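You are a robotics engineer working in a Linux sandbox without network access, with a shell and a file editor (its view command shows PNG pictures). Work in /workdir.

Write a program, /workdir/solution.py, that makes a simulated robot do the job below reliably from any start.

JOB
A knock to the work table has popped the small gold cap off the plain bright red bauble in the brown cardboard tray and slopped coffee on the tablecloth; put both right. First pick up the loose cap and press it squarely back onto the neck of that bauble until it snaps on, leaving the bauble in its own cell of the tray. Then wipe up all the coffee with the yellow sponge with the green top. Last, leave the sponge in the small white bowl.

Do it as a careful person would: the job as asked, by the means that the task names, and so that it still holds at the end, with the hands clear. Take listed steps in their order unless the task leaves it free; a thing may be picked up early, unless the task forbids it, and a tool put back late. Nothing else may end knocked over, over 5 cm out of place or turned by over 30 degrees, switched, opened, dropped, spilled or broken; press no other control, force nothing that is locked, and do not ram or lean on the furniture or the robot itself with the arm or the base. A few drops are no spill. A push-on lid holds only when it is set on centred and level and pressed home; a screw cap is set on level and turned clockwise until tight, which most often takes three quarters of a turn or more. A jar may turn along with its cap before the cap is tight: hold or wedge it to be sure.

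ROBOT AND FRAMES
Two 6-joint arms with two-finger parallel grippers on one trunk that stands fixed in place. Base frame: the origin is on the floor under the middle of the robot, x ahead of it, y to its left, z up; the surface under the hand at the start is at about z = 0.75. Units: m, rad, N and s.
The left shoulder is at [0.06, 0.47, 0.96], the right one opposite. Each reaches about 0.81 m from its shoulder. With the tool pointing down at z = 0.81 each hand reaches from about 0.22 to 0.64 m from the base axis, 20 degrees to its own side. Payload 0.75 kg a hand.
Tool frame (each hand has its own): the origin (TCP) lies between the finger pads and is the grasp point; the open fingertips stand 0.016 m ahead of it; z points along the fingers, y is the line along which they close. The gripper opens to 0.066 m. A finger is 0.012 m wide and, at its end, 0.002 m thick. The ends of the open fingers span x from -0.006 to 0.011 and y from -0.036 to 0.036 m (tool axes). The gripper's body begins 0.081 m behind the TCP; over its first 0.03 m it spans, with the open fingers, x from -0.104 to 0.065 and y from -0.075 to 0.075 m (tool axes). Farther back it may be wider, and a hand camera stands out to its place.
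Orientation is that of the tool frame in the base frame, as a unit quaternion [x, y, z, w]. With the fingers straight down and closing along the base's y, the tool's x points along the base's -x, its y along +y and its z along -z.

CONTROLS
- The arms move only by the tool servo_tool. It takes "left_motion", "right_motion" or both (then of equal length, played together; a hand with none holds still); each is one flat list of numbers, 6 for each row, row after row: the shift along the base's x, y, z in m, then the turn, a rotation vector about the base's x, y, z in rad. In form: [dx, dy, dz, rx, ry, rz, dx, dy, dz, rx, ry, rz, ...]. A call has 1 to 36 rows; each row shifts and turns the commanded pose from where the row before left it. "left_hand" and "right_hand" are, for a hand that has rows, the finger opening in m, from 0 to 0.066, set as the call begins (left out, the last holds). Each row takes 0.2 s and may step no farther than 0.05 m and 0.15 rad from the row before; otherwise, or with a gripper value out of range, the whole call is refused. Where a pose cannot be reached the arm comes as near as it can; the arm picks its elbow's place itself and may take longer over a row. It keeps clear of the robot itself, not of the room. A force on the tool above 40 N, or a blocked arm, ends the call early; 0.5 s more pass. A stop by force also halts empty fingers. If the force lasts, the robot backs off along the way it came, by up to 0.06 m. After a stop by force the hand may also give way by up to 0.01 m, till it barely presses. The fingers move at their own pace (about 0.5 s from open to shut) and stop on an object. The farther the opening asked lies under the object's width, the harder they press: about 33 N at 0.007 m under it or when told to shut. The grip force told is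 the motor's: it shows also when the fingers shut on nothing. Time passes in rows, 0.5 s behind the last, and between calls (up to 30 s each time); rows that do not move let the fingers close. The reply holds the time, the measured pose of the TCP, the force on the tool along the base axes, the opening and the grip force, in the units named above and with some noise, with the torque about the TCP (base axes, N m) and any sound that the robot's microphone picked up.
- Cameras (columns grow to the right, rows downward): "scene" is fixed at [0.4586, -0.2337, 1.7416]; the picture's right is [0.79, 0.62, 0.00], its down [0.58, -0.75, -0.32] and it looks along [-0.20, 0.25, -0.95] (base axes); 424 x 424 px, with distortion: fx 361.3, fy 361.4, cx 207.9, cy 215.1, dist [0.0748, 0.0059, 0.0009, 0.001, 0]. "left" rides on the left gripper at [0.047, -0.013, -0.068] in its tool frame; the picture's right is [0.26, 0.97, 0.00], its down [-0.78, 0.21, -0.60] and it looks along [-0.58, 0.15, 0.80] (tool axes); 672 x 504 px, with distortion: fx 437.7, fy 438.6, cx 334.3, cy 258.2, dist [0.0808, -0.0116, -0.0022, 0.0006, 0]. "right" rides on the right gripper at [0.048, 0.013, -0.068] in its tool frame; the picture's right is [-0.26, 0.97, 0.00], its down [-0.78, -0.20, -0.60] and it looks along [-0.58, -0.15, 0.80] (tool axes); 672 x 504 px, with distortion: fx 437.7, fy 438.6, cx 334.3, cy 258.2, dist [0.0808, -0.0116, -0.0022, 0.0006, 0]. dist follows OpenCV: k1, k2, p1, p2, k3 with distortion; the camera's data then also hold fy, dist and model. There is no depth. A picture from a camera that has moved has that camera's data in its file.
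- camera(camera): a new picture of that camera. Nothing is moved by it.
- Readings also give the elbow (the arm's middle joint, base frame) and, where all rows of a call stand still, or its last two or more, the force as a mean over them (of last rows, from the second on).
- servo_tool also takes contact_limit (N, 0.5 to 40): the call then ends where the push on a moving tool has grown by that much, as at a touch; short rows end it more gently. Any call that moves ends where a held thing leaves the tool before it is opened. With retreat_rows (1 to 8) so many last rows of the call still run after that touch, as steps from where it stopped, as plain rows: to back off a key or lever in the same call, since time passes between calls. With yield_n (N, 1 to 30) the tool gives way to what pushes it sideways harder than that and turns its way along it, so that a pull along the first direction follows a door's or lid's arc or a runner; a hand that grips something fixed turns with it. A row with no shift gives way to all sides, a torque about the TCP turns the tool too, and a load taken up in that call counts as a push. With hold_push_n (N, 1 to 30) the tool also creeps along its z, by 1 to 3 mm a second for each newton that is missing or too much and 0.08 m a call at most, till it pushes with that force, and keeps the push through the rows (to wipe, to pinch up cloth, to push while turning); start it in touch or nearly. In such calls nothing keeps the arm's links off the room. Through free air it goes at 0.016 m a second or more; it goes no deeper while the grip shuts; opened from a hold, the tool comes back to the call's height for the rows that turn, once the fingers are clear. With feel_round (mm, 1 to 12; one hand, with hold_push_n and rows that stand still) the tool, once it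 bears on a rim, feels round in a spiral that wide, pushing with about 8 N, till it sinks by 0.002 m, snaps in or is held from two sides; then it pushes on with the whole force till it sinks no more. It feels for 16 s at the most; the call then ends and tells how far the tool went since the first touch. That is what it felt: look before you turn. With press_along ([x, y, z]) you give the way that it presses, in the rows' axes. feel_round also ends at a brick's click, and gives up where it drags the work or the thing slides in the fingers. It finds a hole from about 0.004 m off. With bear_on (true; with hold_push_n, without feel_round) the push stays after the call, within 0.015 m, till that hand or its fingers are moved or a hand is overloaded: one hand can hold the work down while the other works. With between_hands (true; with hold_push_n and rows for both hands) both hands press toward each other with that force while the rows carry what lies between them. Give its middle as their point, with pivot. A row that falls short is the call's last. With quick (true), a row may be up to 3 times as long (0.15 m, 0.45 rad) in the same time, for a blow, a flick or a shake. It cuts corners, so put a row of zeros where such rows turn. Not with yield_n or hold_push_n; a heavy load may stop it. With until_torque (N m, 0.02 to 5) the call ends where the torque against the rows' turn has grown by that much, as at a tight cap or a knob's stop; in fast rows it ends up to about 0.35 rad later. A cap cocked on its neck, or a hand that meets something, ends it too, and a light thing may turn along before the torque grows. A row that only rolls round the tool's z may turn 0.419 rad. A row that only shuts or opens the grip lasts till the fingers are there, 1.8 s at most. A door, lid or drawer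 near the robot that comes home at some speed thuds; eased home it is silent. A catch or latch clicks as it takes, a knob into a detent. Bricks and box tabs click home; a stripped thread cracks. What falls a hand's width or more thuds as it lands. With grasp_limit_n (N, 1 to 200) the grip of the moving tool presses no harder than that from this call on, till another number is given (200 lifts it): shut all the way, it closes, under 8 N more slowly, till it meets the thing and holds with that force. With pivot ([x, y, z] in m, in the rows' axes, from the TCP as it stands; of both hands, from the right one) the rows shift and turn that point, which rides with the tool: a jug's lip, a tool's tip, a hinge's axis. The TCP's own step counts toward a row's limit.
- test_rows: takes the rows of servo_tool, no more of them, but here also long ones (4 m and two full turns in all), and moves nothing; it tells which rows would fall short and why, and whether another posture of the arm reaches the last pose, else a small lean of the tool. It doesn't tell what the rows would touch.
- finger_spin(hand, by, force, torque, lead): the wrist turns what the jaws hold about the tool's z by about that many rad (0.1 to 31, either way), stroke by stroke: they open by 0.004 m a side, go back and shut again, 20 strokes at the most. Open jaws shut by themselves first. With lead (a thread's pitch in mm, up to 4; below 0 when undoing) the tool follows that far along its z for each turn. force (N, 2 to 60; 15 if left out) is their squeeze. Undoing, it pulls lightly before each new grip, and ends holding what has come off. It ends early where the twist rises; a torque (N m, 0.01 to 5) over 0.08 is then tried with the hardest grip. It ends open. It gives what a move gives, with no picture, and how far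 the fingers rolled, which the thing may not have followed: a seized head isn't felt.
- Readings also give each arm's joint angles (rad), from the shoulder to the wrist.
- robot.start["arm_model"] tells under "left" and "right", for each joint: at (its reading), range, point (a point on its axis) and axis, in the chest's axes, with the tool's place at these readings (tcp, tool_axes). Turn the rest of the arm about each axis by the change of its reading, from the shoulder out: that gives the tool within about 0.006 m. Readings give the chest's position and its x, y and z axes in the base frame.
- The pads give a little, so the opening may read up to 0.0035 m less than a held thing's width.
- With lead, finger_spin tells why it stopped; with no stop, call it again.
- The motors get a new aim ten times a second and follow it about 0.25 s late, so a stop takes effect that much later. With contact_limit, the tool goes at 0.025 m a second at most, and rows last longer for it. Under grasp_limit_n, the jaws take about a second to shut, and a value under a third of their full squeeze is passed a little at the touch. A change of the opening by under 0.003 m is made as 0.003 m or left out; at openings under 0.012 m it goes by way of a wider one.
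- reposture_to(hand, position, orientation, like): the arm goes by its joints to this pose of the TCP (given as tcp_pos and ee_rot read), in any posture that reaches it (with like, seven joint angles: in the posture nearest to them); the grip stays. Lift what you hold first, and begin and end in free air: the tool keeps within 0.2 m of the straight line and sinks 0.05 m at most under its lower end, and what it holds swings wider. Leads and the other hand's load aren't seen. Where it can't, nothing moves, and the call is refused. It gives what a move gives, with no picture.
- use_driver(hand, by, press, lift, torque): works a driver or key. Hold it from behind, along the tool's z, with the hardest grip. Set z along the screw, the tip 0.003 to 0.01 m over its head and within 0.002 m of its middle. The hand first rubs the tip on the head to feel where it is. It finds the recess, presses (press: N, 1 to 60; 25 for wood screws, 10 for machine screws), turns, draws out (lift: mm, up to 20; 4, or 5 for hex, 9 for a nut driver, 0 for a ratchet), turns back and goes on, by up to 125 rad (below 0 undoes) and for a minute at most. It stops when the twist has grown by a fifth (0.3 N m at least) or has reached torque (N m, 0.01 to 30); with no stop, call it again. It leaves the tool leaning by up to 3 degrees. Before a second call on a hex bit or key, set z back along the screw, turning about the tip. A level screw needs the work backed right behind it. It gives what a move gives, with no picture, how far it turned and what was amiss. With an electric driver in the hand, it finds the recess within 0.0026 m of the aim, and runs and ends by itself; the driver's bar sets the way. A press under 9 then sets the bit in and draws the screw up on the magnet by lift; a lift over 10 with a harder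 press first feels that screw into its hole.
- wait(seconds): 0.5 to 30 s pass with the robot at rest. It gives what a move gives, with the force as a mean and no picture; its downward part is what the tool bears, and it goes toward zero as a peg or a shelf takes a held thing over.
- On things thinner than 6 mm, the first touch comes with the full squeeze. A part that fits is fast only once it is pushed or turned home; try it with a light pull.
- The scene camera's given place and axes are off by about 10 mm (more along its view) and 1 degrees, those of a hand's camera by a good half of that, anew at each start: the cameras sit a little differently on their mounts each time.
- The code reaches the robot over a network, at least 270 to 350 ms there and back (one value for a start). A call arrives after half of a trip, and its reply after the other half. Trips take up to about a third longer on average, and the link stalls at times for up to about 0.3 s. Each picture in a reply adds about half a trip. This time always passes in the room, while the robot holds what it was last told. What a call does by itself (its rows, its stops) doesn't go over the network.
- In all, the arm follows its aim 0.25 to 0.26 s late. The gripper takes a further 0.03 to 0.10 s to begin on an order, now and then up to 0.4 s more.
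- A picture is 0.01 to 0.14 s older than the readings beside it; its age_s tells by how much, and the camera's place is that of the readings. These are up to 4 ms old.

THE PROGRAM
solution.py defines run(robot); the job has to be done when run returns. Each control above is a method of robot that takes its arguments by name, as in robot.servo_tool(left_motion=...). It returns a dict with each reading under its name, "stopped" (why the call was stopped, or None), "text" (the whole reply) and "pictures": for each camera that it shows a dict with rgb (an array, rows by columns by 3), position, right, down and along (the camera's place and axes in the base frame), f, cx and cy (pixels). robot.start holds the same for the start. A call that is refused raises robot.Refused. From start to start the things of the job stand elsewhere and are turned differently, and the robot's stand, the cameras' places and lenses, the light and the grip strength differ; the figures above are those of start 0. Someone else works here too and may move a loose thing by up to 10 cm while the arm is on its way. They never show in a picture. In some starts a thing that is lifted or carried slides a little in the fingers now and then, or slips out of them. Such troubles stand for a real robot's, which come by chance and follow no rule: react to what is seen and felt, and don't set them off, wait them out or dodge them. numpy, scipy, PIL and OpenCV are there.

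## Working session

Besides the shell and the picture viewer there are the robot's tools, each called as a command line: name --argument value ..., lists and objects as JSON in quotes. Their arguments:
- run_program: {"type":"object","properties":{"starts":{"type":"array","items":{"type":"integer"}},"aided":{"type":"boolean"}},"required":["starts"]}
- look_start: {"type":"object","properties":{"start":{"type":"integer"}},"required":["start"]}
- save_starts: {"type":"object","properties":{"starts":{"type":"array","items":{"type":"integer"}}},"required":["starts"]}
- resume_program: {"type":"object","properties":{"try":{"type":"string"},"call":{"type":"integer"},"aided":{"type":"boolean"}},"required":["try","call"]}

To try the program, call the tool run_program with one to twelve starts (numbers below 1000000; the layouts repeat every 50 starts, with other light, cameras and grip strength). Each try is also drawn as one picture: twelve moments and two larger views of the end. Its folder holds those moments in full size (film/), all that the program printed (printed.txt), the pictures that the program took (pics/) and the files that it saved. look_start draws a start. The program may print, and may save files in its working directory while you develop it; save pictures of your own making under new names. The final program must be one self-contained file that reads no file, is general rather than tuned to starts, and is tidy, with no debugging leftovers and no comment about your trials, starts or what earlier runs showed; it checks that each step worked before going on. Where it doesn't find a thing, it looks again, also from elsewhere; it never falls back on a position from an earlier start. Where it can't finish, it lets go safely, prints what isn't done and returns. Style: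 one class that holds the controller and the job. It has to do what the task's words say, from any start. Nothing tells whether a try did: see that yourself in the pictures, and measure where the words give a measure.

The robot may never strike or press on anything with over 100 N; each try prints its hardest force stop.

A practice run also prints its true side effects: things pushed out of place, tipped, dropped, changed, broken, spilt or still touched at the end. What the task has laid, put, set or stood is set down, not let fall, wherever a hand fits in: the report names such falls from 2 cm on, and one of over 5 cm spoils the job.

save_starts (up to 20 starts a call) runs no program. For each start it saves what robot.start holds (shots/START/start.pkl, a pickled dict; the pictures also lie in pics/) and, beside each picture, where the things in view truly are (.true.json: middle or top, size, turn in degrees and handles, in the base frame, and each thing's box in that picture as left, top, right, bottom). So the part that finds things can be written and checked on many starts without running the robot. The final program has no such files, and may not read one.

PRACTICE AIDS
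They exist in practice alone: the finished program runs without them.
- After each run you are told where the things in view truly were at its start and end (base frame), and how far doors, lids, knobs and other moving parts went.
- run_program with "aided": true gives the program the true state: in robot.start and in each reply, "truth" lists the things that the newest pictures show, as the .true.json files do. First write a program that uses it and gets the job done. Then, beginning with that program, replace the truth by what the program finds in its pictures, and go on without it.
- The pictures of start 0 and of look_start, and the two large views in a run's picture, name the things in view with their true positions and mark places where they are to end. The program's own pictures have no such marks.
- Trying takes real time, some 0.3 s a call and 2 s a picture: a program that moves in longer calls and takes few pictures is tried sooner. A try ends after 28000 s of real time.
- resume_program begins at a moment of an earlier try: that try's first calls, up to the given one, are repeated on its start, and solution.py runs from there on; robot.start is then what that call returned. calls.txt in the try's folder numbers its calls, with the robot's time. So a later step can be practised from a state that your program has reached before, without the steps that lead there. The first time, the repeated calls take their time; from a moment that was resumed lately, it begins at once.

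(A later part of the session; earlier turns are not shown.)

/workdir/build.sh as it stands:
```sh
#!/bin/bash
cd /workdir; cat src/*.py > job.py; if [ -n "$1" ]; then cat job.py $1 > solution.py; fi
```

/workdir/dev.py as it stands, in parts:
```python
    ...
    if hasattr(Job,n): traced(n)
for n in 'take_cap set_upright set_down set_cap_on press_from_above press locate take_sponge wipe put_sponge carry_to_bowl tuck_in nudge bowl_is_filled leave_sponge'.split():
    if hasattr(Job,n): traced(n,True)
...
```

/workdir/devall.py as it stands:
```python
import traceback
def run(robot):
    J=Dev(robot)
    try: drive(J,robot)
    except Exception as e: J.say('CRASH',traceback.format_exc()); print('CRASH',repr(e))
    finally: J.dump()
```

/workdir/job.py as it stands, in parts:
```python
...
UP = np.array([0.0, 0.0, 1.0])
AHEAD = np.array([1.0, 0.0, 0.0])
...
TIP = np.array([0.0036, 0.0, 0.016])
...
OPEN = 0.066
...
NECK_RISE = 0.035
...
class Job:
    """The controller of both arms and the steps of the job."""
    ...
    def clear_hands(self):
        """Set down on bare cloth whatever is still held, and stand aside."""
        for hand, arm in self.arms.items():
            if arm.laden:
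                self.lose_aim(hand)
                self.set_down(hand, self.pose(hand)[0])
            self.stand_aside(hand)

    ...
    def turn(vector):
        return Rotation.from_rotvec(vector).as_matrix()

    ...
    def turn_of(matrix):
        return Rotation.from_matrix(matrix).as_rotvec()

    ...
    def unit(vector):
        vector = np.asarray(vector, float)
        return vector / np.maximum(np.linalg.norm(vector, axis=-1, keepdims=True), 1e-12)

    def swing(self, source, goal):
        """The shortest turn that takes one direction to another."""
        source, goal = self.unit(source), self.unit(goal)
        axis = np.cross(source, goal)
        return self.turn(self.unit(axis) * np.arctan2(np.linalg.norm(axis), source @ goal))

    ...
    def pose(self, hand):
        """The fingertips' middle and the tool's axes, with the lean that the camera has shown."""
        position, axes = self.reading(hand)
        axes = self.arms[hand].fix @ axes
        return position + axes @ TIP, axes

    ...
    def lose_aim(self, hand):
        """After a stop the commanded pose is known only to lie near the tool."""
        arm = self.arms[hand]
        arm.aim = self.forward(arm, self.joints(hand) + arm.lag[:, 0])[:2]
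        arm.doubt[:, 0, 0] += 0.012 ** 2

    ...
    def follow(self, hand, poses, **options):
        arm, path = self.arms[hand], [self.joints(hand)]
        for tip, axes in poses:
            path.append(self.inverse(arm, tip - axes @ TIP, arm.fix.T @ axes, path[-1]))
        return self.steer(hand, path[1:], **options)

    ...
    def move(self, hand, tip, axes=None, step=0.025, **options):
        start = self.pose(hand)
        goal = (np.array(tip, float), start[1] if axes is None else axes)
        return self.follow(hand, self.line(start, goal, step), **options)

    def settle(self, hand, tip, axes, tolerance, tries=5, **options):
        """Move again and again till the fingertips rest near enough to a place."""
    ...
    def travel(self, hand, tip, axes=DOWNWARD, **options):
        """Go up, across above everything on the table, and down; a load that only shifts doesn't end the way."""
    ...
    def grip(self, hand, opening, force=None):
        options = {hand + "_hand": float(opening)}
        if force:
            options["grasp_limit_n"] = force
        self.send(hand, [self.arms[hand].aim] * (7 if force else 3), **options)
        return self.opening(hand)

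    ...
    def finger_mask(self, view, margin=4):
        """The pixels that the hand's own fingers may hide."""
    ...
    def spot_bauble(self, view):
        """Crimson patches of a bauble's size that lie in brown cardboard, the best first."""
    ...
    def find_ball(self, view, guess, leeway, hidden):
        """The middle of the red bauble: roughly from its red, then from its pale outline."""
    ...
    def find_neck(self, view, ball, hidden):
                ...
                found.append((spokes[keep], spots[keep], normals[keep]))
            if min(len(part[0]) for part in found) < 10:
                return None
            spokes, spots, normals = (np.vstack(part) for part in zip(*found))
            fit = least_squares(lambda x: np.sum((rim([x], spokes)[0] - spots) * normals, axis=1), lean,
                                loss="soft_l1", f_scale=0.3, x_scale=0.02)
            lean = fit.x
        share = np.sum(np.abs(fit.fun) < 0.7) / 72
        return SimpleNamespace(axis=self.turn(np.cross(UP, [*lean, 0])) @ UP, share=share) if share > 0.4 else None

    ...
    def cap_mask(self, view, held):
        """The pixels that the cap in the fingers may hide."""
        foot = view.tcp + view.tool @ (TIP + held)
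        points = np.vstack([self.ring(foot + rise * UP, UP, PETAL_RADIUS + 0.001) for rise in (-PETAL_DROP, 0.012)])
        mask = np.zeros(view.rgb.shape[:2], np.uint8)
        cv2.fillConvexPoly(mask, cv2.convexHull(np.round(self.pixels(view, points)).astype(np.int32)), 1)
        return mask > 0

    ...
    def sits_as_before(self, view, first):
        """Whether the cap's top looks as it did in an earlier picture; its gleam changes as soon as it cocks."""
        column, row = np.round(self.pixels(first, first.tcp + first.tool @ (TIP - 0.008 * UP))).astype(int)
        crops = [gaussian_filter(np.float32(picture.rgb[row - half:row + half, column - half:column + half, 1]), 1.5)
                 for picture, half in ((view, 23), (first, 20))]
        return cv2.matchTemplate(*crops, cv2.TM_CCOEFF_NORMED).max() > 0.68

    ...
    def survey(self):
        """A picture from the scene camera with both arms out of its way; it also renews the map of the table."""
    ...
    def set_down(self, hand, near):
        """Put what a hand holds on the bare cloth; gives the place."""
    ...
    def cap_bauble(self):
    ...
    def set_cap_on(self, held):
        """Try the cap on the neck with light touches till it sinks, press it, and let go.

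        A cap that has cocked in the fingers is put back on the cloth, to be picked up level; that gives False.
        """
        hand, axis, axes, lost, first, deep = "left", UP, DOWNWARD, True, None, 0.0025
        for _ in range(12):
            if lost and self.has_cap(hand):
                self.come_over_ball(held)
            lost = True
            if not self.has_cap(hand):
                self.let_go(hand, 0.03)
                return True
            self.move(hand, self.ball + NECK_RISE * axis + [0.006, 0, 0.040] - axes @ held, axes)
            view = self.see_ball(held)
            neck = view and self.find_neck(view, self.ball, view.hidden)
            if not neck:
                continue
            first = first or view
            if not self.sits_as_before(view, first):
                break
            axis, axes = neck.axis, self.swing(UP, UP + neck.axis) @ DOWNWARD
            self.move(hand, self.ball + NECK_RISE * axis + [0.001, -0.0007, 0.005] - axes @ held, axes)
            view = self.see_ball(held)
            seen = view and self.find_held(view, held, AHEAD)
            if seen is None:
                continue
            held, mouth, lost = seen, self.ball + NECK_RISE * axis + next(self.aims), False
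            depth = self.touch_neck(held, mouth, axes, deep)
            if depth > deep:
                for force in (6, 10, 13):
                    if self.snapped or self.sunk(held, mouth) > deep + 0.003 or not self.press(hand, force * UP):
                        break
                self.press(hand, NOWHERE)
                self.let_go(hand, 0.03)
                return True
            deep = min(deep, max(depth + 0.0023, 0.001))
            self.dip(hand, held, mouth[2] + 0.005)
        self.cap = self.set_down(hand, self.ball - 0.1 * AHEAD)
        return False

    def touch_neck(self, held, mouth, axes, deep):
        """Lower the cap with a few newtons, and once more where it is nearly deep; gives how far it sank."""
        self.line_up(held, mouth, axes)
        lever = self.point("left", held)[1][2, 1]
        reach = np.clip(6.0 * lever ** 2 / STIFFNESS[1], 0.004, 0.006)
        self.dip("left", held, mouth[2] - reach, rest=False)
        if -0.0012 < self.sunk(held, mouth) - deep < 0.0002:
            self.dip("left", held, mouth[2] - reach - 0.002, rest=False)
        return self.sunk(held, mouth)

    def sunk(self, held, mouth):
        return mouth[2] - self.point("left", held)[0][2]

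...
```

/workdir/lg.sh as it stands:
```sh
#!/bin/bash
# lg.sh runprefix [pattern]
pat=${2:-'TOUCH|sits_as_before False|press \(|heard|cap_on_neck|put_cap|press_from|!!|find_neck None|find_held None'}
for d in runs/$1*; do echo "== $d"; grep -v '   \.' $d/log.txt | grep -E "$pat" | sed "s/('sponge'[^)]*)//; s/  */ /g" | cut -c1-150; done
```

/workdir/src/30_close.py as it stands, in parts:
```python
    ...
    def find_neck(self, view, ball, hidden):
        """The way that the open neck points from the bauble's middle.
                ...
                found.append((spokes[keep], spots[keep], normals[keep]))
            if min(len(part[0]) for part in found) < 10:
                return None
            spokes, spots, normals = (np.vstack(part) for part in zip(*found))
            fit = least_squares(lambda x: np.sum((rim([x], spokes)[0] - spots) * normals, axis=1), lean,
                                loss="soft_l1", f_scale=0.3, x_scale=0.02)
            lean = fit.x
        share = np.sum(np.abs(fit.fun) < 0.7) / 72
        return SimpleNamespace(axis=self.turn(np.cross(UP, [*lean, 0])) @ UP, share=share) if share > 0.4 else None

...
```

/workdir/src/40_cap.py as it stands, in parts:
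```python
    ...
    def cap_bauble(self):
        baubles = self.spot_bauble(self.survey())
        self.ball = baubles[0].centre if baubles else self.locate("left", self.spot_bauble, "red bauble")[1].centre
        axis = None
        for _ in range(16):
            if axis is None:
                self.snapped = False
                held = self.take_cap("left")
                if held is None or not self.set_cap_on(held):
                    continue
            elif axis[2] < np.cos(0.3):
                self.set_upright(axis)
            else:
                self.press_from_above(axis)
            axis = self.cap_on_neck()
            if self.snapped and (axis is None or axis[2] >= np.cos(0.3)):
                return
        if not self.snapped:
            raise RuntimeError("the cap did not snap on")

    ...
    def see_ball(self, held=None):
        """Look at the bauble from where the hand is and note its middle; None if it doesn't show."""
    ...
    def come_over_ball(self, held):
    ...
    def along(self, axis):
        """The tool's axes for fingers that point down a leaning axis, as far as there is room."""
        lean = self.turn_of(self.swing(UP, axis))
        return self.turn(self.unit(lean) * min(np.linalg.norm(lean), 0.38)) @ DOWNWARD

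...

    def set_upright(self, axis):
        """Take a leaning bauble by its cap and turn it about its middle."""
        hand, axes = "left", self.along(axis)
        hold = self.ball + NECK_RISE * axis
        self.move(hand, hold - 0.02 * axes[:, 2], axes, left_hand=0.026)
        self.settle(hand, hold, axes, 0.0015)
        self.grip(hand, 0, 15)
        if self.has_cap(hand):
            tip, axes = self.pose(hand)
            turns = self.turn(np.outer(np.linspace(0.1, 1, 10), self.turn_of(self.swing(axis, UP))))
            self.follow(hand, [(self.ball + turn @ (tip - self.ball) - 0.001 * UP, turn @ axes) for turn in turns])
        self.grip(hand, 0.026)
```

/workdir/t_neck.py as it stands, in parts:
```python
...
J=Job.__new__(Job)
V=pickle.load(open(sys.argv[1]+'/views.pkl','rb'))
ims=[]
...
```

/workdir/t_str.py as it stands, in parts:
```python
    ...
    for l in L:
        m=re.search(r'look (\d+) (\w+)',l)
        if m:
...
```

View /workdir/tmp/a.png

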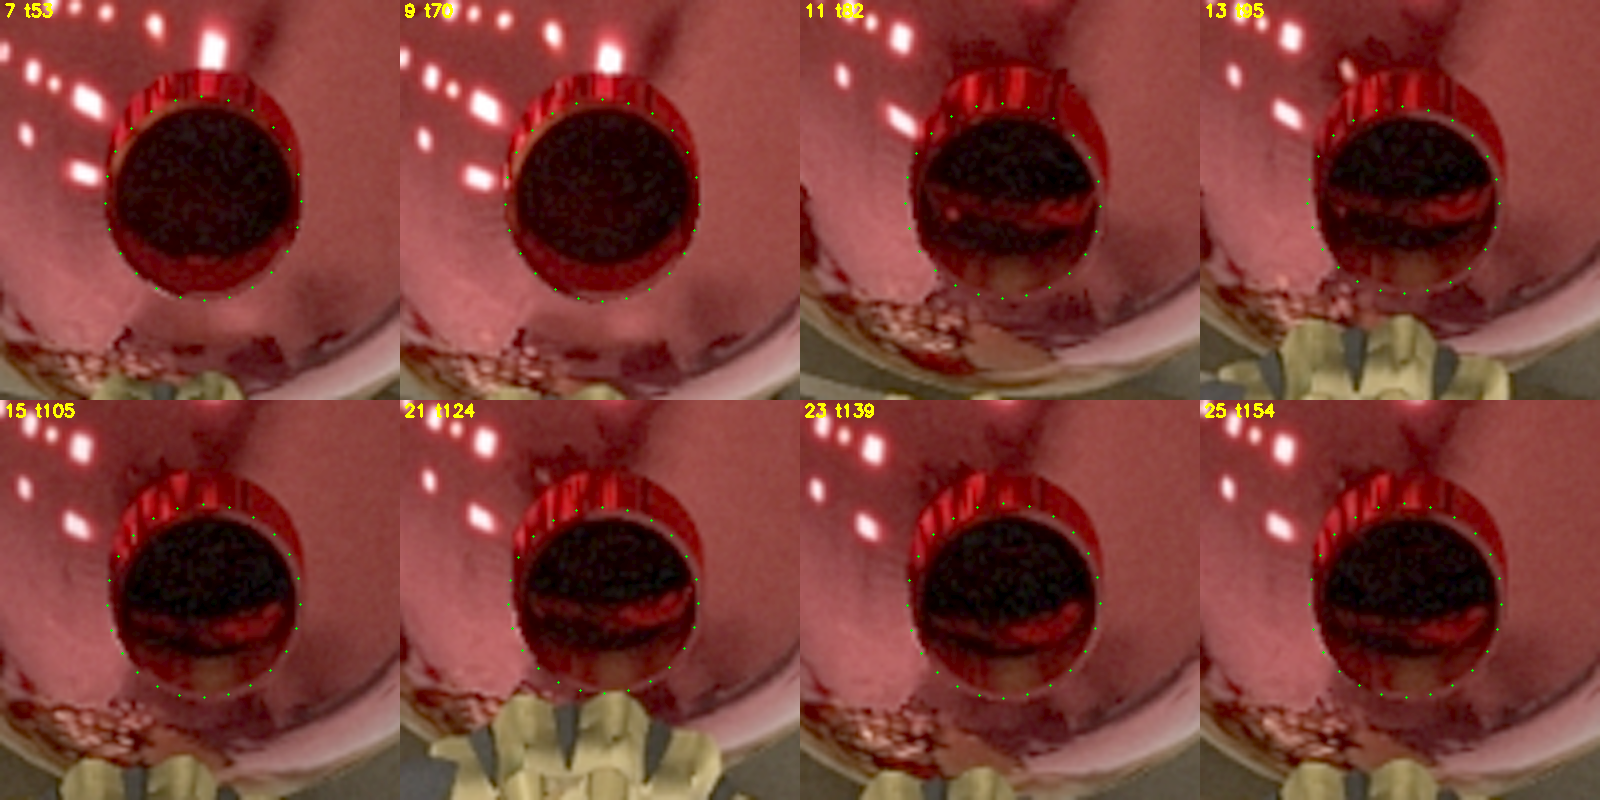

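```bash
cd /workdir && cat > t_lean.py <<'E'
import re,glob,numpy as np
rows=[]
num=lambda s:np.array([float(x) for x in s.split()])
for d in sorted(glob.glob('runs/*')):
    if int(d[5:8])<int(__import__('sys').argv[1]): continue
    try: L=open(d+'/log.txt').read().split('\n')
    except: continue
    ax=None
    for l in L:
        m=re.search(r'find_neck \{axis=\[([^\]]*)\]',l)
        if m: ax=num(m.group(1))/1e3
        m=re.search(r'TOUCH (\w+) off \[([^\]]*)\] aim \[([^\]]*)\]',l)
        if m and ax is not None:
            off,aim=num(m.group(2)),num(m.group(3))-35*ax
            rows.append((d[5:],m.group(1)=='True',ax,off,aim))
lean=np.array([np.hypot(*r[2][:2]) for r in rows]); ok=np.array([r[1] for r in rows])
for lo,hi in ((0,.03),(.03,.07),(.07,.12),(.12,.2),(.2,1)):
    k=(lean>=lo)&(lean<hi); print(lo,hi,k.sum(),ok[k].sum(),len({r[0] for r,kk in zip(rows,k) if kk}))
for r,l in zip(rows,lean):
    if l>.07 and '309' not in r[0]: print(r[0],int(r[1]),np.round(r[2][:2],2),'aim',np.round(r[4][:2],1),'off',r[3])
E
python t_lean.py 36 | head -70
```

```text
0 0.03 83 37 41
0.03 0.07 15 3 6
0.07 0.12 4 1 1
0.12 0.2 21 0 1
0.2 1 7 1 1
050_start248 0 [0.08 0.  ] aim [-0.8 -0. ] off [ 0.3 -1.1  0.7]
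050_start248 0 [ 0.08 -0.01] aim [-0.8 -0. ] off [ 0.  -0.4  0.5]
050_start248 0 [ 0.07 -0.02] aim [-0.  0.] off [-0.1 -0.5  0.3]
050_start248 1 [ 0.07 -0.03] aim [-0.8  0. ] off [-1.   0.7 -2.7]
```

```bash
cd /workdir
sed -n 95,112p runs/053_start309/calls.txt | cut -c1-160; grep -n "t20[0-9]\|t21[0-9]\|t22[0-3]" runs/053_start309/log.txt | cut -c1-140; cat devres2.py | head -30
```

```text
95 180.9 s camera
96 183.6 s servo_tool
97 183.9 s camera
98 186.4 s servo_tool
99 188.5 s servo_tool
100 190.2 s servo_tool
101 192.7 s servo_tool
102 195.0 s servo_tool
103 195.3 s camera
104 198.5 s servo_tool
105 198.8 s camera
106 201.8 s servo_tool
107 202.1 s camera
108 204.8 s servo_tool
109 205.2 s camera
110 210.1 s servo_tool
111 212.2 s servo_tool
112 213.9 s servo_tool
174:t202    . l [364.6 330.3 872. ] F [ 0.8 -2.  -0.9] w 14.7 g 33 q [ 25   6 118  -2  57  26]  
175:t202   look 31 left []
176:t202 find_vertical {up=[-14.7   4.8 999.9] doubt=0.007619}
177:t205    . l [378.3 332.4 858.3] F [ 2.5 -1.3 -3.7] w 14.7 g 33 q [ 22  10 114   2  58  21]  
178:t205   look 32 left []
179:t205 find_neck None
180:t205 > set_down (left [267.9 330.9 783.5])
181:t210    . l [266.9 329.8 773.9] F [ 2.7 -3.4 -2.9] w 14.7 g 33 q [ 35   8 142  -3  29  38]  
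182:t212    . l [268.6 331.  757.6] F [-0.6  2.  -5.5] w 14.7 g 33 q [ 35  12 142  -4  26  38]  
183:t214    . l [265.2 333.1 752. ] F [-7.7  6.2 16.6] w 14.7 g 33 q [ 35  13 142  -4  26  38]  
184:t217    . l [265.1 332.8 752. ] F [-2.3 -0.1 -0.8] w 34.8 g 0 q [ 35  13 142  -4  26  38]  
185:t220    . l [270.8 327.  811.9] F [ 2.2 -2.6 -0.8] w 34.8 g 0 q [ 35   1 139  -2  40  36]  
186:t220 set_down [268. 330. 750.]
187:t220 set_cap_on False
188:t220 > take_cap (left)
189:t221    . l [270.5 326.9 811.9] F [ 1. -2.  0.] w 65.8 g 0 q [ 35   1 139  -2  40  36]  
190:t221 > locate (left spot_cap cap [268. 330. 750.])
def run(robot):
    J=Dev(robot); h='right'
    try:
        J.arms[h].laden=True
        far=J.pose(h)[0][0]>.34
        J.arms[h].fix=J.turn(np.array([69.6,-11.3,0] if far else [-50,11.8,0])*1e-3)
        bowl=np.array([.4969,-.2244,.799] if far else [.436,-.298,.799])
        J.lose_aim(h)
        out=J.unit(J.outreach(h,bowl)); ax=J.facing(out)
        J.travel(h,bowl+.05*UP,ax)
        J.settle(h,bowl+.012*UP,ax,.001,2); J.look(h)
        for d in (.02,.038):
            J.move(h,bowl-d*UP,ax,.005,learn=False); J.look(h)
        J.let_go(h,.052); J.look(h)
        J.move(h,bowl-.02*UP,ax,.005,right_hand=.066); J.look(h)
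        J.move(h,bowl+.04*UP,ax,.006); J.look(h)
        J.look_down_at(h,bowl); robot.wait(seconds=10); J.look(h)
    finally: J.dump()
```

```bash
cd /workdir && sed -n 113,117p runs/053_start309/calls.txt && python - <<'E'
p='src/40_cap.py'; s=open(p).read()
old=s[s.index('    def set_upright(self, axis):'):]
new='''    def set_upright(self, axis, rise):
        """Take a leaning bauble by its cap or its neck, that far from its middle, and turn it about the middle."""
        hand, axes = "left", self.along(axis)
        hold = self.ball + rise * axis
        self.move(hand, hold - 0.02 * axes[:, 2], axes, left_hand=0.026)
        self.settle(hand, hold, axes, 0.0015)
        if self.grip(hand, 0, 15) > 0.008:
            tip, axes = self.pose(hand)
            turns = self.turn(np.outer(np.linspace(0.1, 1, 10), self.turn_of(self.swing(axis, UP))))
            self.follow(hand, [(self.ball + turn @ (tip - self.ball) - 0.001 * UP, turn @ axes) for turn in turns])
        self.grip(hand, 0.026)
'''
s=s.replace(old,new).replace("self.set_upright(axis)\n","self.set_upright(axis, NECK_RISE)\n")
open(p,'w').write(s)
E
cat > devx.py <<'E'
def drive(J,robot):
    h='left'
    J.lose_aim('left'); J.lose_aim('right'); J.grip(h,OPEN)
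    J.ball=J.spot_bauble(J.survey())[0].centre
    J.come_over_ball(None)
    def measure():
        J.travel(h,J.ball+0.075*UP+[0.006,0,0])
        v=J.see_ball(); n=v and J.find_neck(v,J.ball,v.hidden)
        T=[t for t in (J.last_truth or []) if 'plain' in t['name'] and np.linalg.norm(np.array(t['centre'])-J.ball)<.03]
        print('ball',np.round(J.ball*1e3,1),'lean',n and np.round(n.axis[:2]*100,1),n and round(n.share,2),[(t['centre'],t.get('tilt')) for t in T])
        return n
    for push in (None,None,(0.2,0),None,(-0.15,0.15),None,(0,-0.25),None):
        n=measure()
        if not n: continue
        goal=UP if push is None else J.unit([*push,1])
        if push is None: J.set_upright(n.axis,0.0325)
        else:
            axes=J.along(n.axis); hold=J.ball+0.0325*n.axis
            J.move(h,hold-0.02*axes[:,2],axes,left_hand=0.026); J.settle(h,hold,axes,0.0015); print(' w',J.grip(h,0,15))
            tip,axes=J.pose(h); turns=J.turn(np.outer(np.linspace(.1,1,10),J.turn_of(J.swing(n.axis,goal))))
            J.follow(h,[(J.ball+t@(tip-J.ball)-.001*UP,t@axes) for t in turns]); J.grip(h,.026)
    measure()
E
cat devbase.py devall.py devx.py > dev.py; ./build.sh dev.py
```

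```text
113 216.8 s servo_tool
114 219.8 s servo_tool
115 221.4 s servo_tool
116 224.6 s servo_tool
117 225.0 s camera
```

resume_program --try "053_start309" --call 114 --aided true

```text
start 309: the program ran to its end; ended at 358 s after 63 calls; force stops 0; side effects: sponge was laid on the spill, not wiped over it; picture: runs/054_start309/film.png
truly, at the start (base frame, m): plain bauble middle [0.374, 0.328, 0.786], turned -90.0 degrees; sponge middle [0.297, -0.223, 0.766]; weighing bowl middle [0.456, -0.22, 0.774], turned 32.0 degrees; bauble cap middle [0.374, 0.256, 0.823], turned -90.0 degrees; bauble cap middle [0.446, 0.256, 0.823], turned -90.0 degrees; bauble cap middle [0.374, 0.184, 0.823], turned -90.0 degrees; bauble cap middle [0.446, 0.184, 0.823], turned -90.0 degrees; bauble cap middle [0.446, 0.328, 0.823], turned -90.0 degrees; plain bauble middle [0.374, 0.256, 0.786], turned -90.0 degrees; plain bauble middle [0.446, 0.256, 0.786], turned -90.0 degrees; bauble cap middle [0.374, 0.112, 0.823], turned -90.0 degrees; plain bauble middle [0.374, 0.184, 0.786], turned -90.0 degrees; plain bauble middle [0.446, 0.184, 0.786], turned -90.0 degrees; engraver switch middle [0.634, 0.337, 0.95], slid to 0.0 (shut 0.0, open 0.014); plain bauble middle [0.446, 0.328, 0.786], turned -90.0 degrees; bauble tray middle [0.41, 0.22, 0.764], turned -90.0 degrees
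truly, at the end (base frame, m): plain bauble middle [0.372, 0.327, 0.786], turned -86.0 degrees; sponge middle [0.297, -0.223, 0.766]; weighing bowl middle [0.456, -0.22, 0.774], turned 32.0 degrees; bauble cap middle [0.445, 0.328, 0.823], turned -90.0 degrees; bauble cap middle [0.373, 0.256, 0.823], turned -90.0 degrees; bauble cap middle [0.445, 0.256, 0.823], turned -90.0 degrees; plain bauble middle [0.445, 0.328, 0.786], turned -90.0 degrees; plain bauble middle [0.373, 0.256, 0.786], turned -90.0 degrees; plain bauble middle [0.445, 0.256, 0.786], turned -90.0 degrees; bauble cap middle [0.373, 0.184, 0.823], turned -90.0 degrees; bauble tray middle [0.409, 0.22, 0.764], turned -90.0 degrees; bauble cap middle [0.445, 0.184, 0.823], turned -90.0 degrees; bauble cap middle [0.267, 0.333, 0.759], turned -87.0 degrees; plain bauble middle [0.373, 0.184, 0.786], turned -90.0 degrees; plain bauble middle [0.445, 0.184, 0.786], turned -90.0 degrees; clear acrylic blank middle [0.545, 0.285, 0.751], turned -90.0 degrees
truly, parts that move: engraver switch slides from 0 (shut) to 14 (open) mm: 0 at the start, 0 to 0 on the way, 0 at the end; kitchen scale tare button slides from 0 (shut) to 2 (open) mm: -0 at the start, -0 to -0 on the way, -0 at the end; turntable switch slides from 0 (shut) to 14 (open) mm: 0 at the start, 0 to 0 on the way, 0 at the end; cash box key turns from 0 (shut) to 90 (open) degrees: 0 at the start, 0 to 0 on the way, 0 at the end
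ball [369.2 330.6 783.5] lean [16.  7.] 0.58 [([0.369, 0.33, 0.786], 10)]
ball [368.2 330.7 783.7] lean [ 3.7 -1.6] 0.82 [([0.368, 0.33, 0.786], 2)]
ball [368.9 330.6 783.7] lean [2.3 0.6] 0.79 [([0.368, 0.33, 0.786], 2)]
 w 0.0121
ball [371.6 329.8 783.7] lean None None [([0.372, 0.33, 0.786], 8)]
ball [371.8 330.2 783.9] lean [13.6  1.3] 0.42 [([0.372, 0.33, 0.786], 8)]
 w 0.0121
ball [370.8 331.2 783.8] lean [-9.3 13.2] 0.46 [([0.37, 0.331, 0.786], 9)]
ball [373.2 328.8 784.2] lean [-2.5  3.6] 0.68 [([0.373, 0.329, 0.786], 2)]
 w 0.0121
ball [372.2 327.7 784. ] lean [  0.1 -20.1] 0.65 [([0.372, 0.327, 0.786], 12)]
ball [372.  327.2 784.2] lean [ 0.2 -0.7] 0.75 [([0.372, 0.327, 0.786], 0)]
```

```bash
cd /workdir
python - <<'E'
p='src/40_cap.py'; s=open(p).read()
old='''        A cap that has cocked in the fingers is put back on the cloth, to be picked up level; that gives False.
'''
new='''        If the cap has cocked in the fingers or the neck leans, the cap goes back on the cloth; that gives False.
'''
assert old in s; s=s.replace(old,new)
old='''            if not self.sits_as_before(view, first):
                break
'''
new='''            if not self.sits_as_before(view, first) or (leaned and neck.axis[2] < np.cos(0.1)):
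                break
'''
new='''            if not self.sits_as_before(view, first) or (view is not first and neck.axis[2] < np.cos(0.09)):
                break
'''
assert old in s; s=s.replace(old,new)
old='''        self.cap = self.set_down(hand, self.ball - 0.1 * AHEAD)
        return False
'''
new='''        self.cap = self.set_down(hand, self.ball - 0.1 * AHEAD)
        self.right_bare_neck()
        return False

    def right_bare_neck(self):
        """The cap hardly takes on a leaning neck, so the empty fingers set it upright."""
        for height in (0.075, 0.07, 0.085, 0.075):
            self.travel("left", self.ball + height * UP + 0.006 * AHEAD)
            view = self.see_ball()
            neck = view and self.find_neck(view, self.ball, view.hidden)
            if neck and neck.axis[2] > np.cos(0.05):
                return
            if neck:
                self.set_upright(neck.axis, NECK_RISE - 0.0025)
'''
assert old in s; s=s.replace(old,new)
open(p,'w').write(s)
E
./build.sh; cat > t_neck2.py <<'E'
import sys,pickle,re,numpy as np
src=open('job.py').read().replace("if share > 0.4 else None","if share > 0.0 else None")
exec(src)
J=Job.__new__(Job)
for d in sys.argv[1:]:
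    V=pickle.load(open(d+'/views.pkl','rb')); L=open(d+'/log.txt').read().split('\n'); out=[]
    for k,l in enumerate(L):
        if 'find_neck' in l:
            i=int(re.search(r'look (\d+)',L[k-1]).group(1)); c,t,v=V[i]
            held=np.array([-0.0004,0,0.0014]); hid=J.finger_mask(v)|(v.opening<.02 and J.cap_mask(v,held))
            guess=v.tcp+v.tool@TIP-np.array([0.008,0,0.075])
            b=J.find_ball(v,guess,0.02,hid); b=b and J.find_ball(v,b.centre,0,hid)
            n=b and J.find_neck(v,b.centre,hid)
            out.append('%d%s %s'%(i,'N' if 'None' in l else '',n and '(%.0f,%.0f) %.2f'%(*n.axis[:2]*100,n.share)))
    print(d,' | '.join(out))
E
python t_neck2.py runs/053_start309 runs/054_start309 runs/050_start248
```

```text
runs/053_start309 7 (0,-0) 0.78 | 9 (-1,0) 0.72 | 11 (14,-1) 0.46 | 13 (16,1) 0.54 | 15N (15,3) 0.42 | 18N (16,3) 0.38 | 21 (16,3) 0.47 | 23 (14,5) 0.42 | 25 (14,4) 0.54 | 27 (15,5) 0.44 | 29N (15,6) 0.38 | 32N (17,5) 0.42 | 38 (16,7) 0.53 | 40 (16,6) 0.46 | 42 (17,7) 0.39 | 44 (15,6) 0.47 | 46 (17,7) 0.40 | 48 (15,6) 0.49 | 50 (17,10) 0.46 | 52 (18,11) 0.47 | 54 (16,11) 0.51 | 60 (16,11) 0.50 | 62 (14,9) 0.46 | 64 (12,8) 0.46 | 66 (13,10) 0.54 | 68 (12,10) 0.42 | 74 (14,13) 0.50 | 76N (14,11) 0.40 | 79 (11,10) 0.42 | 81 (9,9) 0.51 | 83N (9,10) 0.33 | 86 (17,12) 0.56 | 88 (18,13) 0.53 | 90 (16,11) 0.46 | 92 (17,13) 0.50 | 94 (16,13) 0.42 | 96 (16,13) 0.47 | 98 (18,13) 0.54
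runs/054_start309 3 (16,7) 0.60 | 4 (4,-2) 0.81 | 5 (2,1) 0.78 | 6N (14,2) 0.42 | 7 (14,1) 0.39 | 8 (-9,13) 0.46 | 9 (-2,4) 0.65 | 10 (0,-20) 0.65 | 11 (0,-1) 0.75
runs/050_start248 7 (1,-0) 0.72 | 9 (0,0) 0.72 | 11 (2,0) 0.72 | 13 (4,-0) 0.65 | 19 (4,-0) 0.62 | 21 (5,1) 0.67 | 23 (6,1) 0.51 | 25 (5,1) 0.64 | 27 (8,0) 0.53 | 29 (8,-1) 0.64 | 31 (6,-1) 0.64 | 33 (7,-2) 0.50 | 35 (7,-2) 0.51 | 37 (6,-2) 0.57 | 39 (6,-2) 0.54 | 41 (7,-3) 0.64
```

```bash
cd /workdir && sed -i 's/share=share) if share > 0.4 else None/share=share) if share > 0.3 else None/' src/30_close.py && sed -i 's/neck.axis\[2\] < np.cos(0.09))/neck.axis[2] < np.cos(0.07))/' src/40_cap.py && echo 'def drive(J,robot): J.run()' > devx.py && sed -i "s/'take_cap set_upright/'take_cap right_bare_neck set_upright/" devbase.py && cat devbase.py devall.py devx.py > dev.py && ./build.sh dev.py && grep -n "cos(0.07)\|share > 0.3 else" job.py
```

```text
760:        return SimpleNamespace(axis=self.turn(np.cross(UP, [*lean, 0])) @ UP, share=share) if share > 0.3 else None
1105:            if not self.sits_as_before(view, first) or (view is not first and neck.axis[2] < np.cos(0.07)):
```

run_program --starts '[309,248,222]'

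```text
start 309: the program ran to its end; ended at 306 s after 140 calls; force stops 0; side effects: none; picture: runs/055_start309/film.png
truly, at the start (base frame, m): plain bauble middle [0.374, 0.328, 0.786], turned -90.0 degrees; sponge middle [0.297, -0.223, 0.766]; weighing bowl middle [0.456, -0.22, 0.774], turned 32.0 degrees; bauble cap middle [0.374, 0.256, 0.823], turned -90.0 degrees; bauble cap middle [0.446, 0.256, 0.823], turned -90.0 degrees; bauble cap middle [0.374, 0.184, 0.823], turned -90.0 degrees; bauble cap middle [0.446, 0.184, 0.823], turned -90.0 degrees; bauble cap middle [0.446, 0.328, 0.823], turned -90.0 degrees; plain bauble middle [0.374, 0.256, 0.786], turned -90.0 degrees; plain bauble middle [0.446, 0.256, 0.786], turned -90.0 degrees; bauble cap middle [0.374, 0.112, 0.823], turned -90.0 degrees; plain bauble middle [0.374, 0.184, 0.786], turned -90.0 degrees; plain bauble middle [0.446, 0.184, 0.786], turned -90.0 degrees; engraver switch middle [0.634, 0.337, 0.95], slid to 0.0 (shut 0.0, open 0.014); plain bauble middle [0.446, 0.328, 0.786], turned -90.0 degrees; bauble tray middle [0.41, 0.22, 0.764], turned -90.0 degrees
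truly, at the end (base frame, m): plain bauble middle [0.373, 0.328, 0.786], turned -90.0 degrees; sponge middle [0.468, -0.213, 0.8]; weighing bowl middle [0.456, -0.22, 0.774], turned 32.0 degrees; bauble cap middle [0.373, 0.328, 0.823], turned -90.0 degrees; bauble cap middle [0.446, 0.328, 0.823], turned -90.0 degrees; bauble cap middle [0.374, 0.256, 0.823], turned -90.0 degrees; plain bauble middle [0.446, 0.328, 0.786], turned -90.0 degrees; plain bauble middle [0.374, 0.256, 0.786], turned -90.0 degrees; bauble cap middle [0.446, 0.256, 0.823], turned -90.0 degrees; bauble cap middle [0.374, 0.184, 0.823], turned -90.0 degrees; plain bauble middle [0.446, 0.256, 0.786], turned -90.0 degrees; cash box key middle [0.52, -0.673, 0.79], turned to 0.0 degrees (shut 0.0, open 90.0); white print blank middle [0.545, 0.51, 0.751], turned -90.0 degrees; engraver switch middle [0.634, 0.337, 0.95], slid to 0.0 (shut 0.0, open 0.014); gift card middle [0.545, -0.46, 0.75], turned -90.0 degrees; plain bauble middle [0.374, 0.184, 0.786], turned -90.0 degrees
truly, parts that move: engraver switch slides from 0 (shut) to 14 (open) mm: 0 at the start, 0 to 0 on the way, 0 at the end; kitchen scale tare button slides from 0 (shut) to 2 (open) mm: -0 at the start, -0 to -0 on the way, -0 at the end; turntable switch slides from 0 (shut) to 14 (open) mm: 0 at the start, 0 to 0 on the way, 0 at the end; turntable plate turns from 0 (shut) to 360 (open) degrees: 0 at the start, 0 to 0 on the way, 0 at the end; cash box key turns from 0 (shut) to 90 (open) degrees: 0 at the start, 0 to 0 on the way, 0 at the end
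Done: cap on, coffee wiped up, sponge in the bowl.

start 248: the program ran to its end; ended at 429 s after 211 calls; force stops 0; side effects: none; picture: runs/055_start248/film.png
truly, at the start (base frame, m): plain bauble middle [0.374, 0.278, 0.786], turned -90.0 degrees; sponge middle [0.316, -0.219, 0.766]; weighing bowl middle [0.388, -0.353, 0.774], turned 163.0 degrees; bauble cap middle [0.374, 0.062, 0.823], turned -90.0 degrees; bauble cap middle [0.374, 0.134, 0.823], turned -90.0 degrees; kitchen scale tare button middle [0.539, -0.155, 0.769], slid to -0.0 (shut 0.0, open 0.002); bauble cap middle [0.374, 0.206, 0.823], turned -90.0 degrees; plain bauble middle [0.374, 0.062, 0.786], turned -90.0 degrees; bauble cap middle [0.446, 0.134, 0.823], turned -90.0 degrees; plain bauble middle [0.374, 0.134, 0.786], turned -90.0 degrees; bauble cap middle [0.446, 0.206, 0.823], turned -90.0 degrees; bauble cap middle [0.29, 0.02, 0.759], turned -90.0 degrees; plain bauble middle [0.374, 0.206, 0.786], turned -90.0 degrees; transfer sheet middle [0.57, -0.28, 0.751], its own corners [[0.525, -0.235, 0.75], [0.525, -0.325, 0.75], [0.615, -0.325, 0.75], [0.615, -0.235, 0.75]], 100% lying open; plain bauble middle [0.446, 0.134, 0.786], turned -90.0 degrees; bauble tray middle [0.41, 0.17, 0.764], turned -90.0 degrees
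truly, at the end (base frame, m): plain bauble middle [0.372, 0.277, 0.786], turned -90.0 degrees; sponge middle [0.402, -0.348, 0.8]; weighing bowl middle [0.388, -0.353, 0.774], turned 163.0 degrees; bauble cap middle [0.371, 0.277, 0.823], turned -94.0 degrees; bauble cap middle [0.446, 0.278, 0.823], turned -90.0 degrees; bauble cap middle [0.374, 0.206, 0.823], turned -90.0 degrees; plain bauble middle [0.446, 0.278, 0.786], turned -90.0 degrees; rubber stamp middle [0.54, -0.39, 0.789], turned -90.0 degrees; plain bauble middle [0.374, 0.206, 0.786], turned -90.0 degrees; gift card middle [0.545, -0.51, 0.75], turned -90.0 degrees; bauble cap middle [0.446, 0.206, 0.823], turned -90.0 degrees; white print blank middle [0.545, 0.46, 0.751], turned -90.0 degrees; cash box key middle [0.52, -0.723, 0.79], turned to 0.0 degrees (shut 0.0, open 90.0); plain bauble middle [0.446, 0.206, 0.786], turned -90.0 degrees; bauble cap middle [0.374, 0.134, 0.823], turned -90.0 degrees
truly, parts that move: kitchen scale tare button slides from 0 (shut) to 2 (open) mm: -0 at the start, -0 to -0 on the way, -0 at the end; cash box key turns from 0 (shut) to 90 (open) degrees: 0 at the start, 0 to 0 on the way, 0 at the end; turntable switch slides from 0 (shut) to 14 (open) mm: 0 at the start, 0 to 0 on the way, 0 at the end; turntable plate turns from 0 (shut) to 360 (open) degrees: 0 at the start, 0 to 0 on the way, 0 at the end; cash box lid turns from 0 (shut) to 105 (open) degrees: -0 at the start, -0 to -0 on the way, -0 at the end
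Done: cap on, coffee wiped up, sponge in the bowl.

start 222: the program ran to its end; ended at 322 s after 148 calls; force stops 0; side effects: none; picture: runs/055_start222/film.png
truly, at the start (base frame, m): plain bauble middle [0.374, 0.278, 0.786], turned -90.0 degrees; sponge middle [0.269, -0.203, 0.766]; weighing bowl middle [0.445, -0.252, 0.774], turned -180.0 degrees; bauble cap middle [0.374, 0.134, 0.823], turned -90.0 degrees; bauble cap middle [0.374, 0.062, 0.823], turned -90.0 degrees; bauble cap middle [0.374, 0.206, 0.823], turned -90.0 degrees; bauble cap middle [0.446, 0.134, 0.823], turned -90.0 degrees; plain bauble middle [0.374, 0.134, 0.786], turned -90.0 degrees; bauble cap middle [0.446, 0.206, 0.823], turned -90.0 degrees; plain bauble middle [0.374, 0.062, 0.786], turned -90.0 degrees; plain bauble middle [0.374, 0.206, 0.786], turned -90.0 degrees; plain bauble middle [0.446, 0.134, 0.786], turned -90.0 degrees; bauble cap middle [0.446, 0.278, 0.823], turned -90.0 degrees; plain bauble middle [0.446, 0.206, 0.786], turned -90.0 degrees; bauble tray middle [0.41, 0.17, 0.764], turned -90.0 degrees; plain bauble middle [0.446, 0.278, 0.786], turned -90.0 degrees
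truly, at the end (base frame, m): plain bauble middle [0.373, 0.277, 0.786], turned -90.0 degrees; sponge middle [0.457, -0.246, 0.8]; weighing bowl middle [0.445, -0.252, 0.774], turned -179.0 degrees; bauble cap middle [0.372, 0.276, 0.823], turned -91.0 degrees; bauble cap middle [0.446, 0.278, 0.823], turned -90.0 degrees; bauble cap middle [0.374, 0.206, 0.823], turned -90.0 degrees; plain bauble middle [0.446, 0.278, 0.786], turned -90.0 degrees; plain bauble middle [0.374, 0.206, 0.786], turned -90.0 degrees; rubber stamp middle [0.54, -0.39, 0.789], turned -90.0 degrees; bauble cap middle [0.446, 0.206, 0.823], turned -90.0 degrees; gift card middle [0.545, -0.51, 0.75], turned -90.0 degrees; cash box key middle [0.52, -0.723, 0.79], turned to 0.0 degrees (shut 0.0, open 90.0); plain bauble middle [0.446, 0.206, 0.786], turned -90.0 degrees; bauble cap middle [0.374, 0.134, 0.823], turned -90.0 degrees
truly, parts that move: kitchen scale tare button slides from 0 (shut) to 2 (open) mm: -0 at the start, -0 to -0 on the way, -0 at the end; turntable switch slides from 0 (shut) to 14 (open) mm: 0 at the start, 0 to 0 on the way, 0 at the end; turntable plate turns from 0 (shut) to 360 (open) degrees: 0 at the start, 0 to 0 on the way, 0 at the end; cash box lid turns from 0 (shut) to 105 (open) degrees: -0 at the start, -0 to -0 on the way, -0 at the end; cash box key turns from 0 (shut) to 90 (open) degrees: 0 at the start, 0 to 0 on the way, 0 at the end
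Done: cap on, coffee wiped up, sponge in the bowl.
```

```bash
cd /workdir; ./lg.sh 055 'TOUCH|sits_as_before False|heard|cap_on_neck|> set_down|press_from|find_neck None|right_bare|set_upright'
```

```text
== runs/055_start222
t76 TOUCH True off [-2. 0.5 -3. ] aim [-0.8 -0.1 35. ] held [-0.2 0. 1.3] F [-4.5 1.4 9.2]
t85 cap_on_neck [-62. -6. 998.1]
t85 > press_from_above ([-62. -6. 998.1])
t114 !! heard: snap
t122 cap_on_neck [-62. -6. 998.1]
== runs/055_start248
t74 TOUCH True off [-1.1 0.1 -3.2] aim [-0.5 -0.1 35. ] held [-0.1 0. 2.5] F [-4.6 4. 9.8]
t77 !! heard: snap
t83 cap_on_neck [-62. -30. 997.6]
== runs/055_start309
t66 TOUCH False off [1.1 0.1 0.6] aim [-0.7 -0.1 35. ] held [-0. -0. 0.7] F [-5.1 3. 11.6]
t78 TOUCH False off [ 0.4 -0.4 0.6] aim [-0.9 0.1 35. ] held [-0. -0. 0.7] F [-8.8 4.1 14.1]
t103 TOUCH True off [-0.8 0.1 -3. ] aim [-1.6 0.2 35. ] held [-0.2 -0. 0.7] F [-4.2 1.7 7.3]
t104 !! heard: snap
t110 cap_on_neck [-40. -6. 999.2]
```

```bash
cd /workdir && ./lg.sh 055_start248 '> |straddle|has_sponge|dents|!!|spot_stains|rim' | sed -n 5,70p | cut -c1-120; cat > devx.py <<'E'
def drive(J,robot):
    J.lose_aim('left'); J.lose_aim('right'); J.cap_bauble(); J.clear_hands()
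E
cat devbase.py devall.py devx.py > dev.py && ./build.sh dev.py
```

```text
t50 > locate (left spot_bauble red bauble [378.9 301.5 784. ])
t74 > press (left [ 0. 0. 6000.])
t75 > press (left [ 0. 0. 10000.])
t76 > press (left [ 0. 0. 13000.])
t77 !! heard: snap
t77 > press (left [0. 0. 0.])
t85 > locate (right spot_coffee coffee)
t106 > locate (right spot_bowl bowl None)
t119 find_rim {centre=[ 388.6 -354.4 799. ] score=2.359}
t124 find_rim {centre=[ 388.6 -354.4 799. ] score=2.198}
t130 spot_stains ({centre=[422.1 -78.7 750. ] way=[ 664.4 -747.4 0. ] length=0.09534 width=0.09235 score=0.6645})
t130 > take_sponge (right)
t134 > locate (right spot_sponge sponge None)
t163 dents [0. 1.9]
t163 > leave_sponge (right 0.78)
t177 dents [-0. 2.1]
t177 > leave_sponge (right 0.7804)
t193 dents [0.1 2.2]
t193 > leave_sponge (right 0.7802)
t214 dents [ 1.5 -0. ]
t214 > leave_sponge (right 0.7803)
t232 dents [-0. 2.4]
t232 > leave_sponge (right 0.7801)
t246 dents [0.1 2. ]
t246 > leave_sponge (right 0.78)
t252 straddle False
t252 > locate (right spot_sponge sponge [ 318.9 -222.5 782. ])
t281 dents [-0. 1.6]
t281 > leave_sponge (right 0.7803)
t295 dents [-0. 2.]
t295 > leave_sponge (right 0.7802)
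t311 dents [-0.1 2. ]
t311 > leave_sponge (right 0.78)
t327 dents [ 0. -0.]
t331 dents [0. 0.1]
t331 straddle True
t338 has_sponge True
t338 > wipe (right . . [ -5.9 -24.4 0. ])
t378 has_sponge True
t384 spot_stains ()
t384 > take_sponge (right)
t384 has_sponge True
t384 > carry_to_bowl (right)
t393 rim_beneath True
t393 has_sponge True
t393 > put_sponge [ 388.6 -354.4 799. ]
t415 > leave_sponge (right 0.831)
t420 > tuck_in (right)
t423 > bowl_is_filled ()
```

resume_program --try "053_start309" --call 114

```text
start 309: the program ran to its end; ended at 421 s after 101 calls; force stops 0; side effects: sponge was laid on the spill, not wiped over it; picture: runs/056_start309/film.png
truly, at the start (base frame, m): plain bauble middle [0.374, 0.328, 0.786], turned -90.0 degrees; sponge middle [0.297, -0.223, 0.766]; weighing bowl middle [0.456, -0.22, 0.774], turned 32.0 degrees; bauble cap middle [0.374, 0.256, 0.823], turned -90.0 degrees; bauble cap middle [0.446, 0.256, 0.823], turned -90.0 degrees; bauble cap middle [0.374, 0.184, 0.823], turned -90.0 degrees; bauble cap middle [0.446, 0.184, 0.823], turned -90.0 degrees; bauble cap middle [0.446, 0.328, 0.823], turned -90.0 degrees; plain bauble middle [0.374, 0.256, 0.786], turned -90.0 degrees; plain bauble middle [0.446, 0.256, 0.786], turned -90.0 degrees; bauble cap middle [0.374, 0.112, 0.823], turned -90.0 degrees; plain bauble middle [0.374, 0.184, 0.786], turned -90.0 degrees; plain bauble middle [0.446, 0.184, 0.786], turned -90.0 degrees; engraver switch middle [0.634, 0.337, 0.95], slid to 0.0 (shut 0.0, open 0.014); plain bauble middle [0.446, 0.328, 0.786], turned -90.0 degrees; bauble tray middle [0.41, 0.22, 0.764], turned -90.0 degrees
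truly, at the end (base frame, m): plain bauble middle [0.365, 0.332, 0.786], turned -80.0 degrees; sponge middle [0.297, -0.223, 0.766]; weighing bowl middle [0.456, -0.22, 0.774], turned 32.0 degrees; bauble cap middle [0.366, 0.333, 0.823], turned -80.0 degrees; bauble cap middle [0.445, 0.328, 0.823], turned -89.0 degrees; bauble cap middle [0.373, 0.256, 0.823], turned -89.0 degrees; plain bauble middle [0.444, 0.328, 0.786], turned -89.0 degrees; plain bauble middle [0.372, 0.256, 0.786], turned -89.0 degrees; bauble cap middle [0.445, 0.256, 0.823], turned -89.0 degrees; plain bauble middle [0.444, 0.257, 0.786], turned -89.0 degrees; bauble cap middle [0.373, 0.184, 0.823], turned -89.0 degrees; cash box key middle [0.52, -0.673, 0.79], turned to 0.0 degrees (shut 0.0, open 90.0); white print blank middle [0.545, 0.51, 0.751], turned -90.0 degrees; engraver switch middle [0.634, 0.337, 0.95], slid to 0.0 (shut 0.0, open 0.014); gift card middle [0.545, -0.46, 0.75], turned -90.0 degrees; plain bauble middle [0.373, 0.184, 0.786], turned -89.0 degrees
truly, parts that move: engraver switch slides from 0 (shut) to 14 (open) mm: 0 at the start, 0 to 0 on the way, 0 at the end; cash box key turns from 0 (shut) to 90 (open) degrees: 0 at the start, 0 to 0 on the way, 0 at the end
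```

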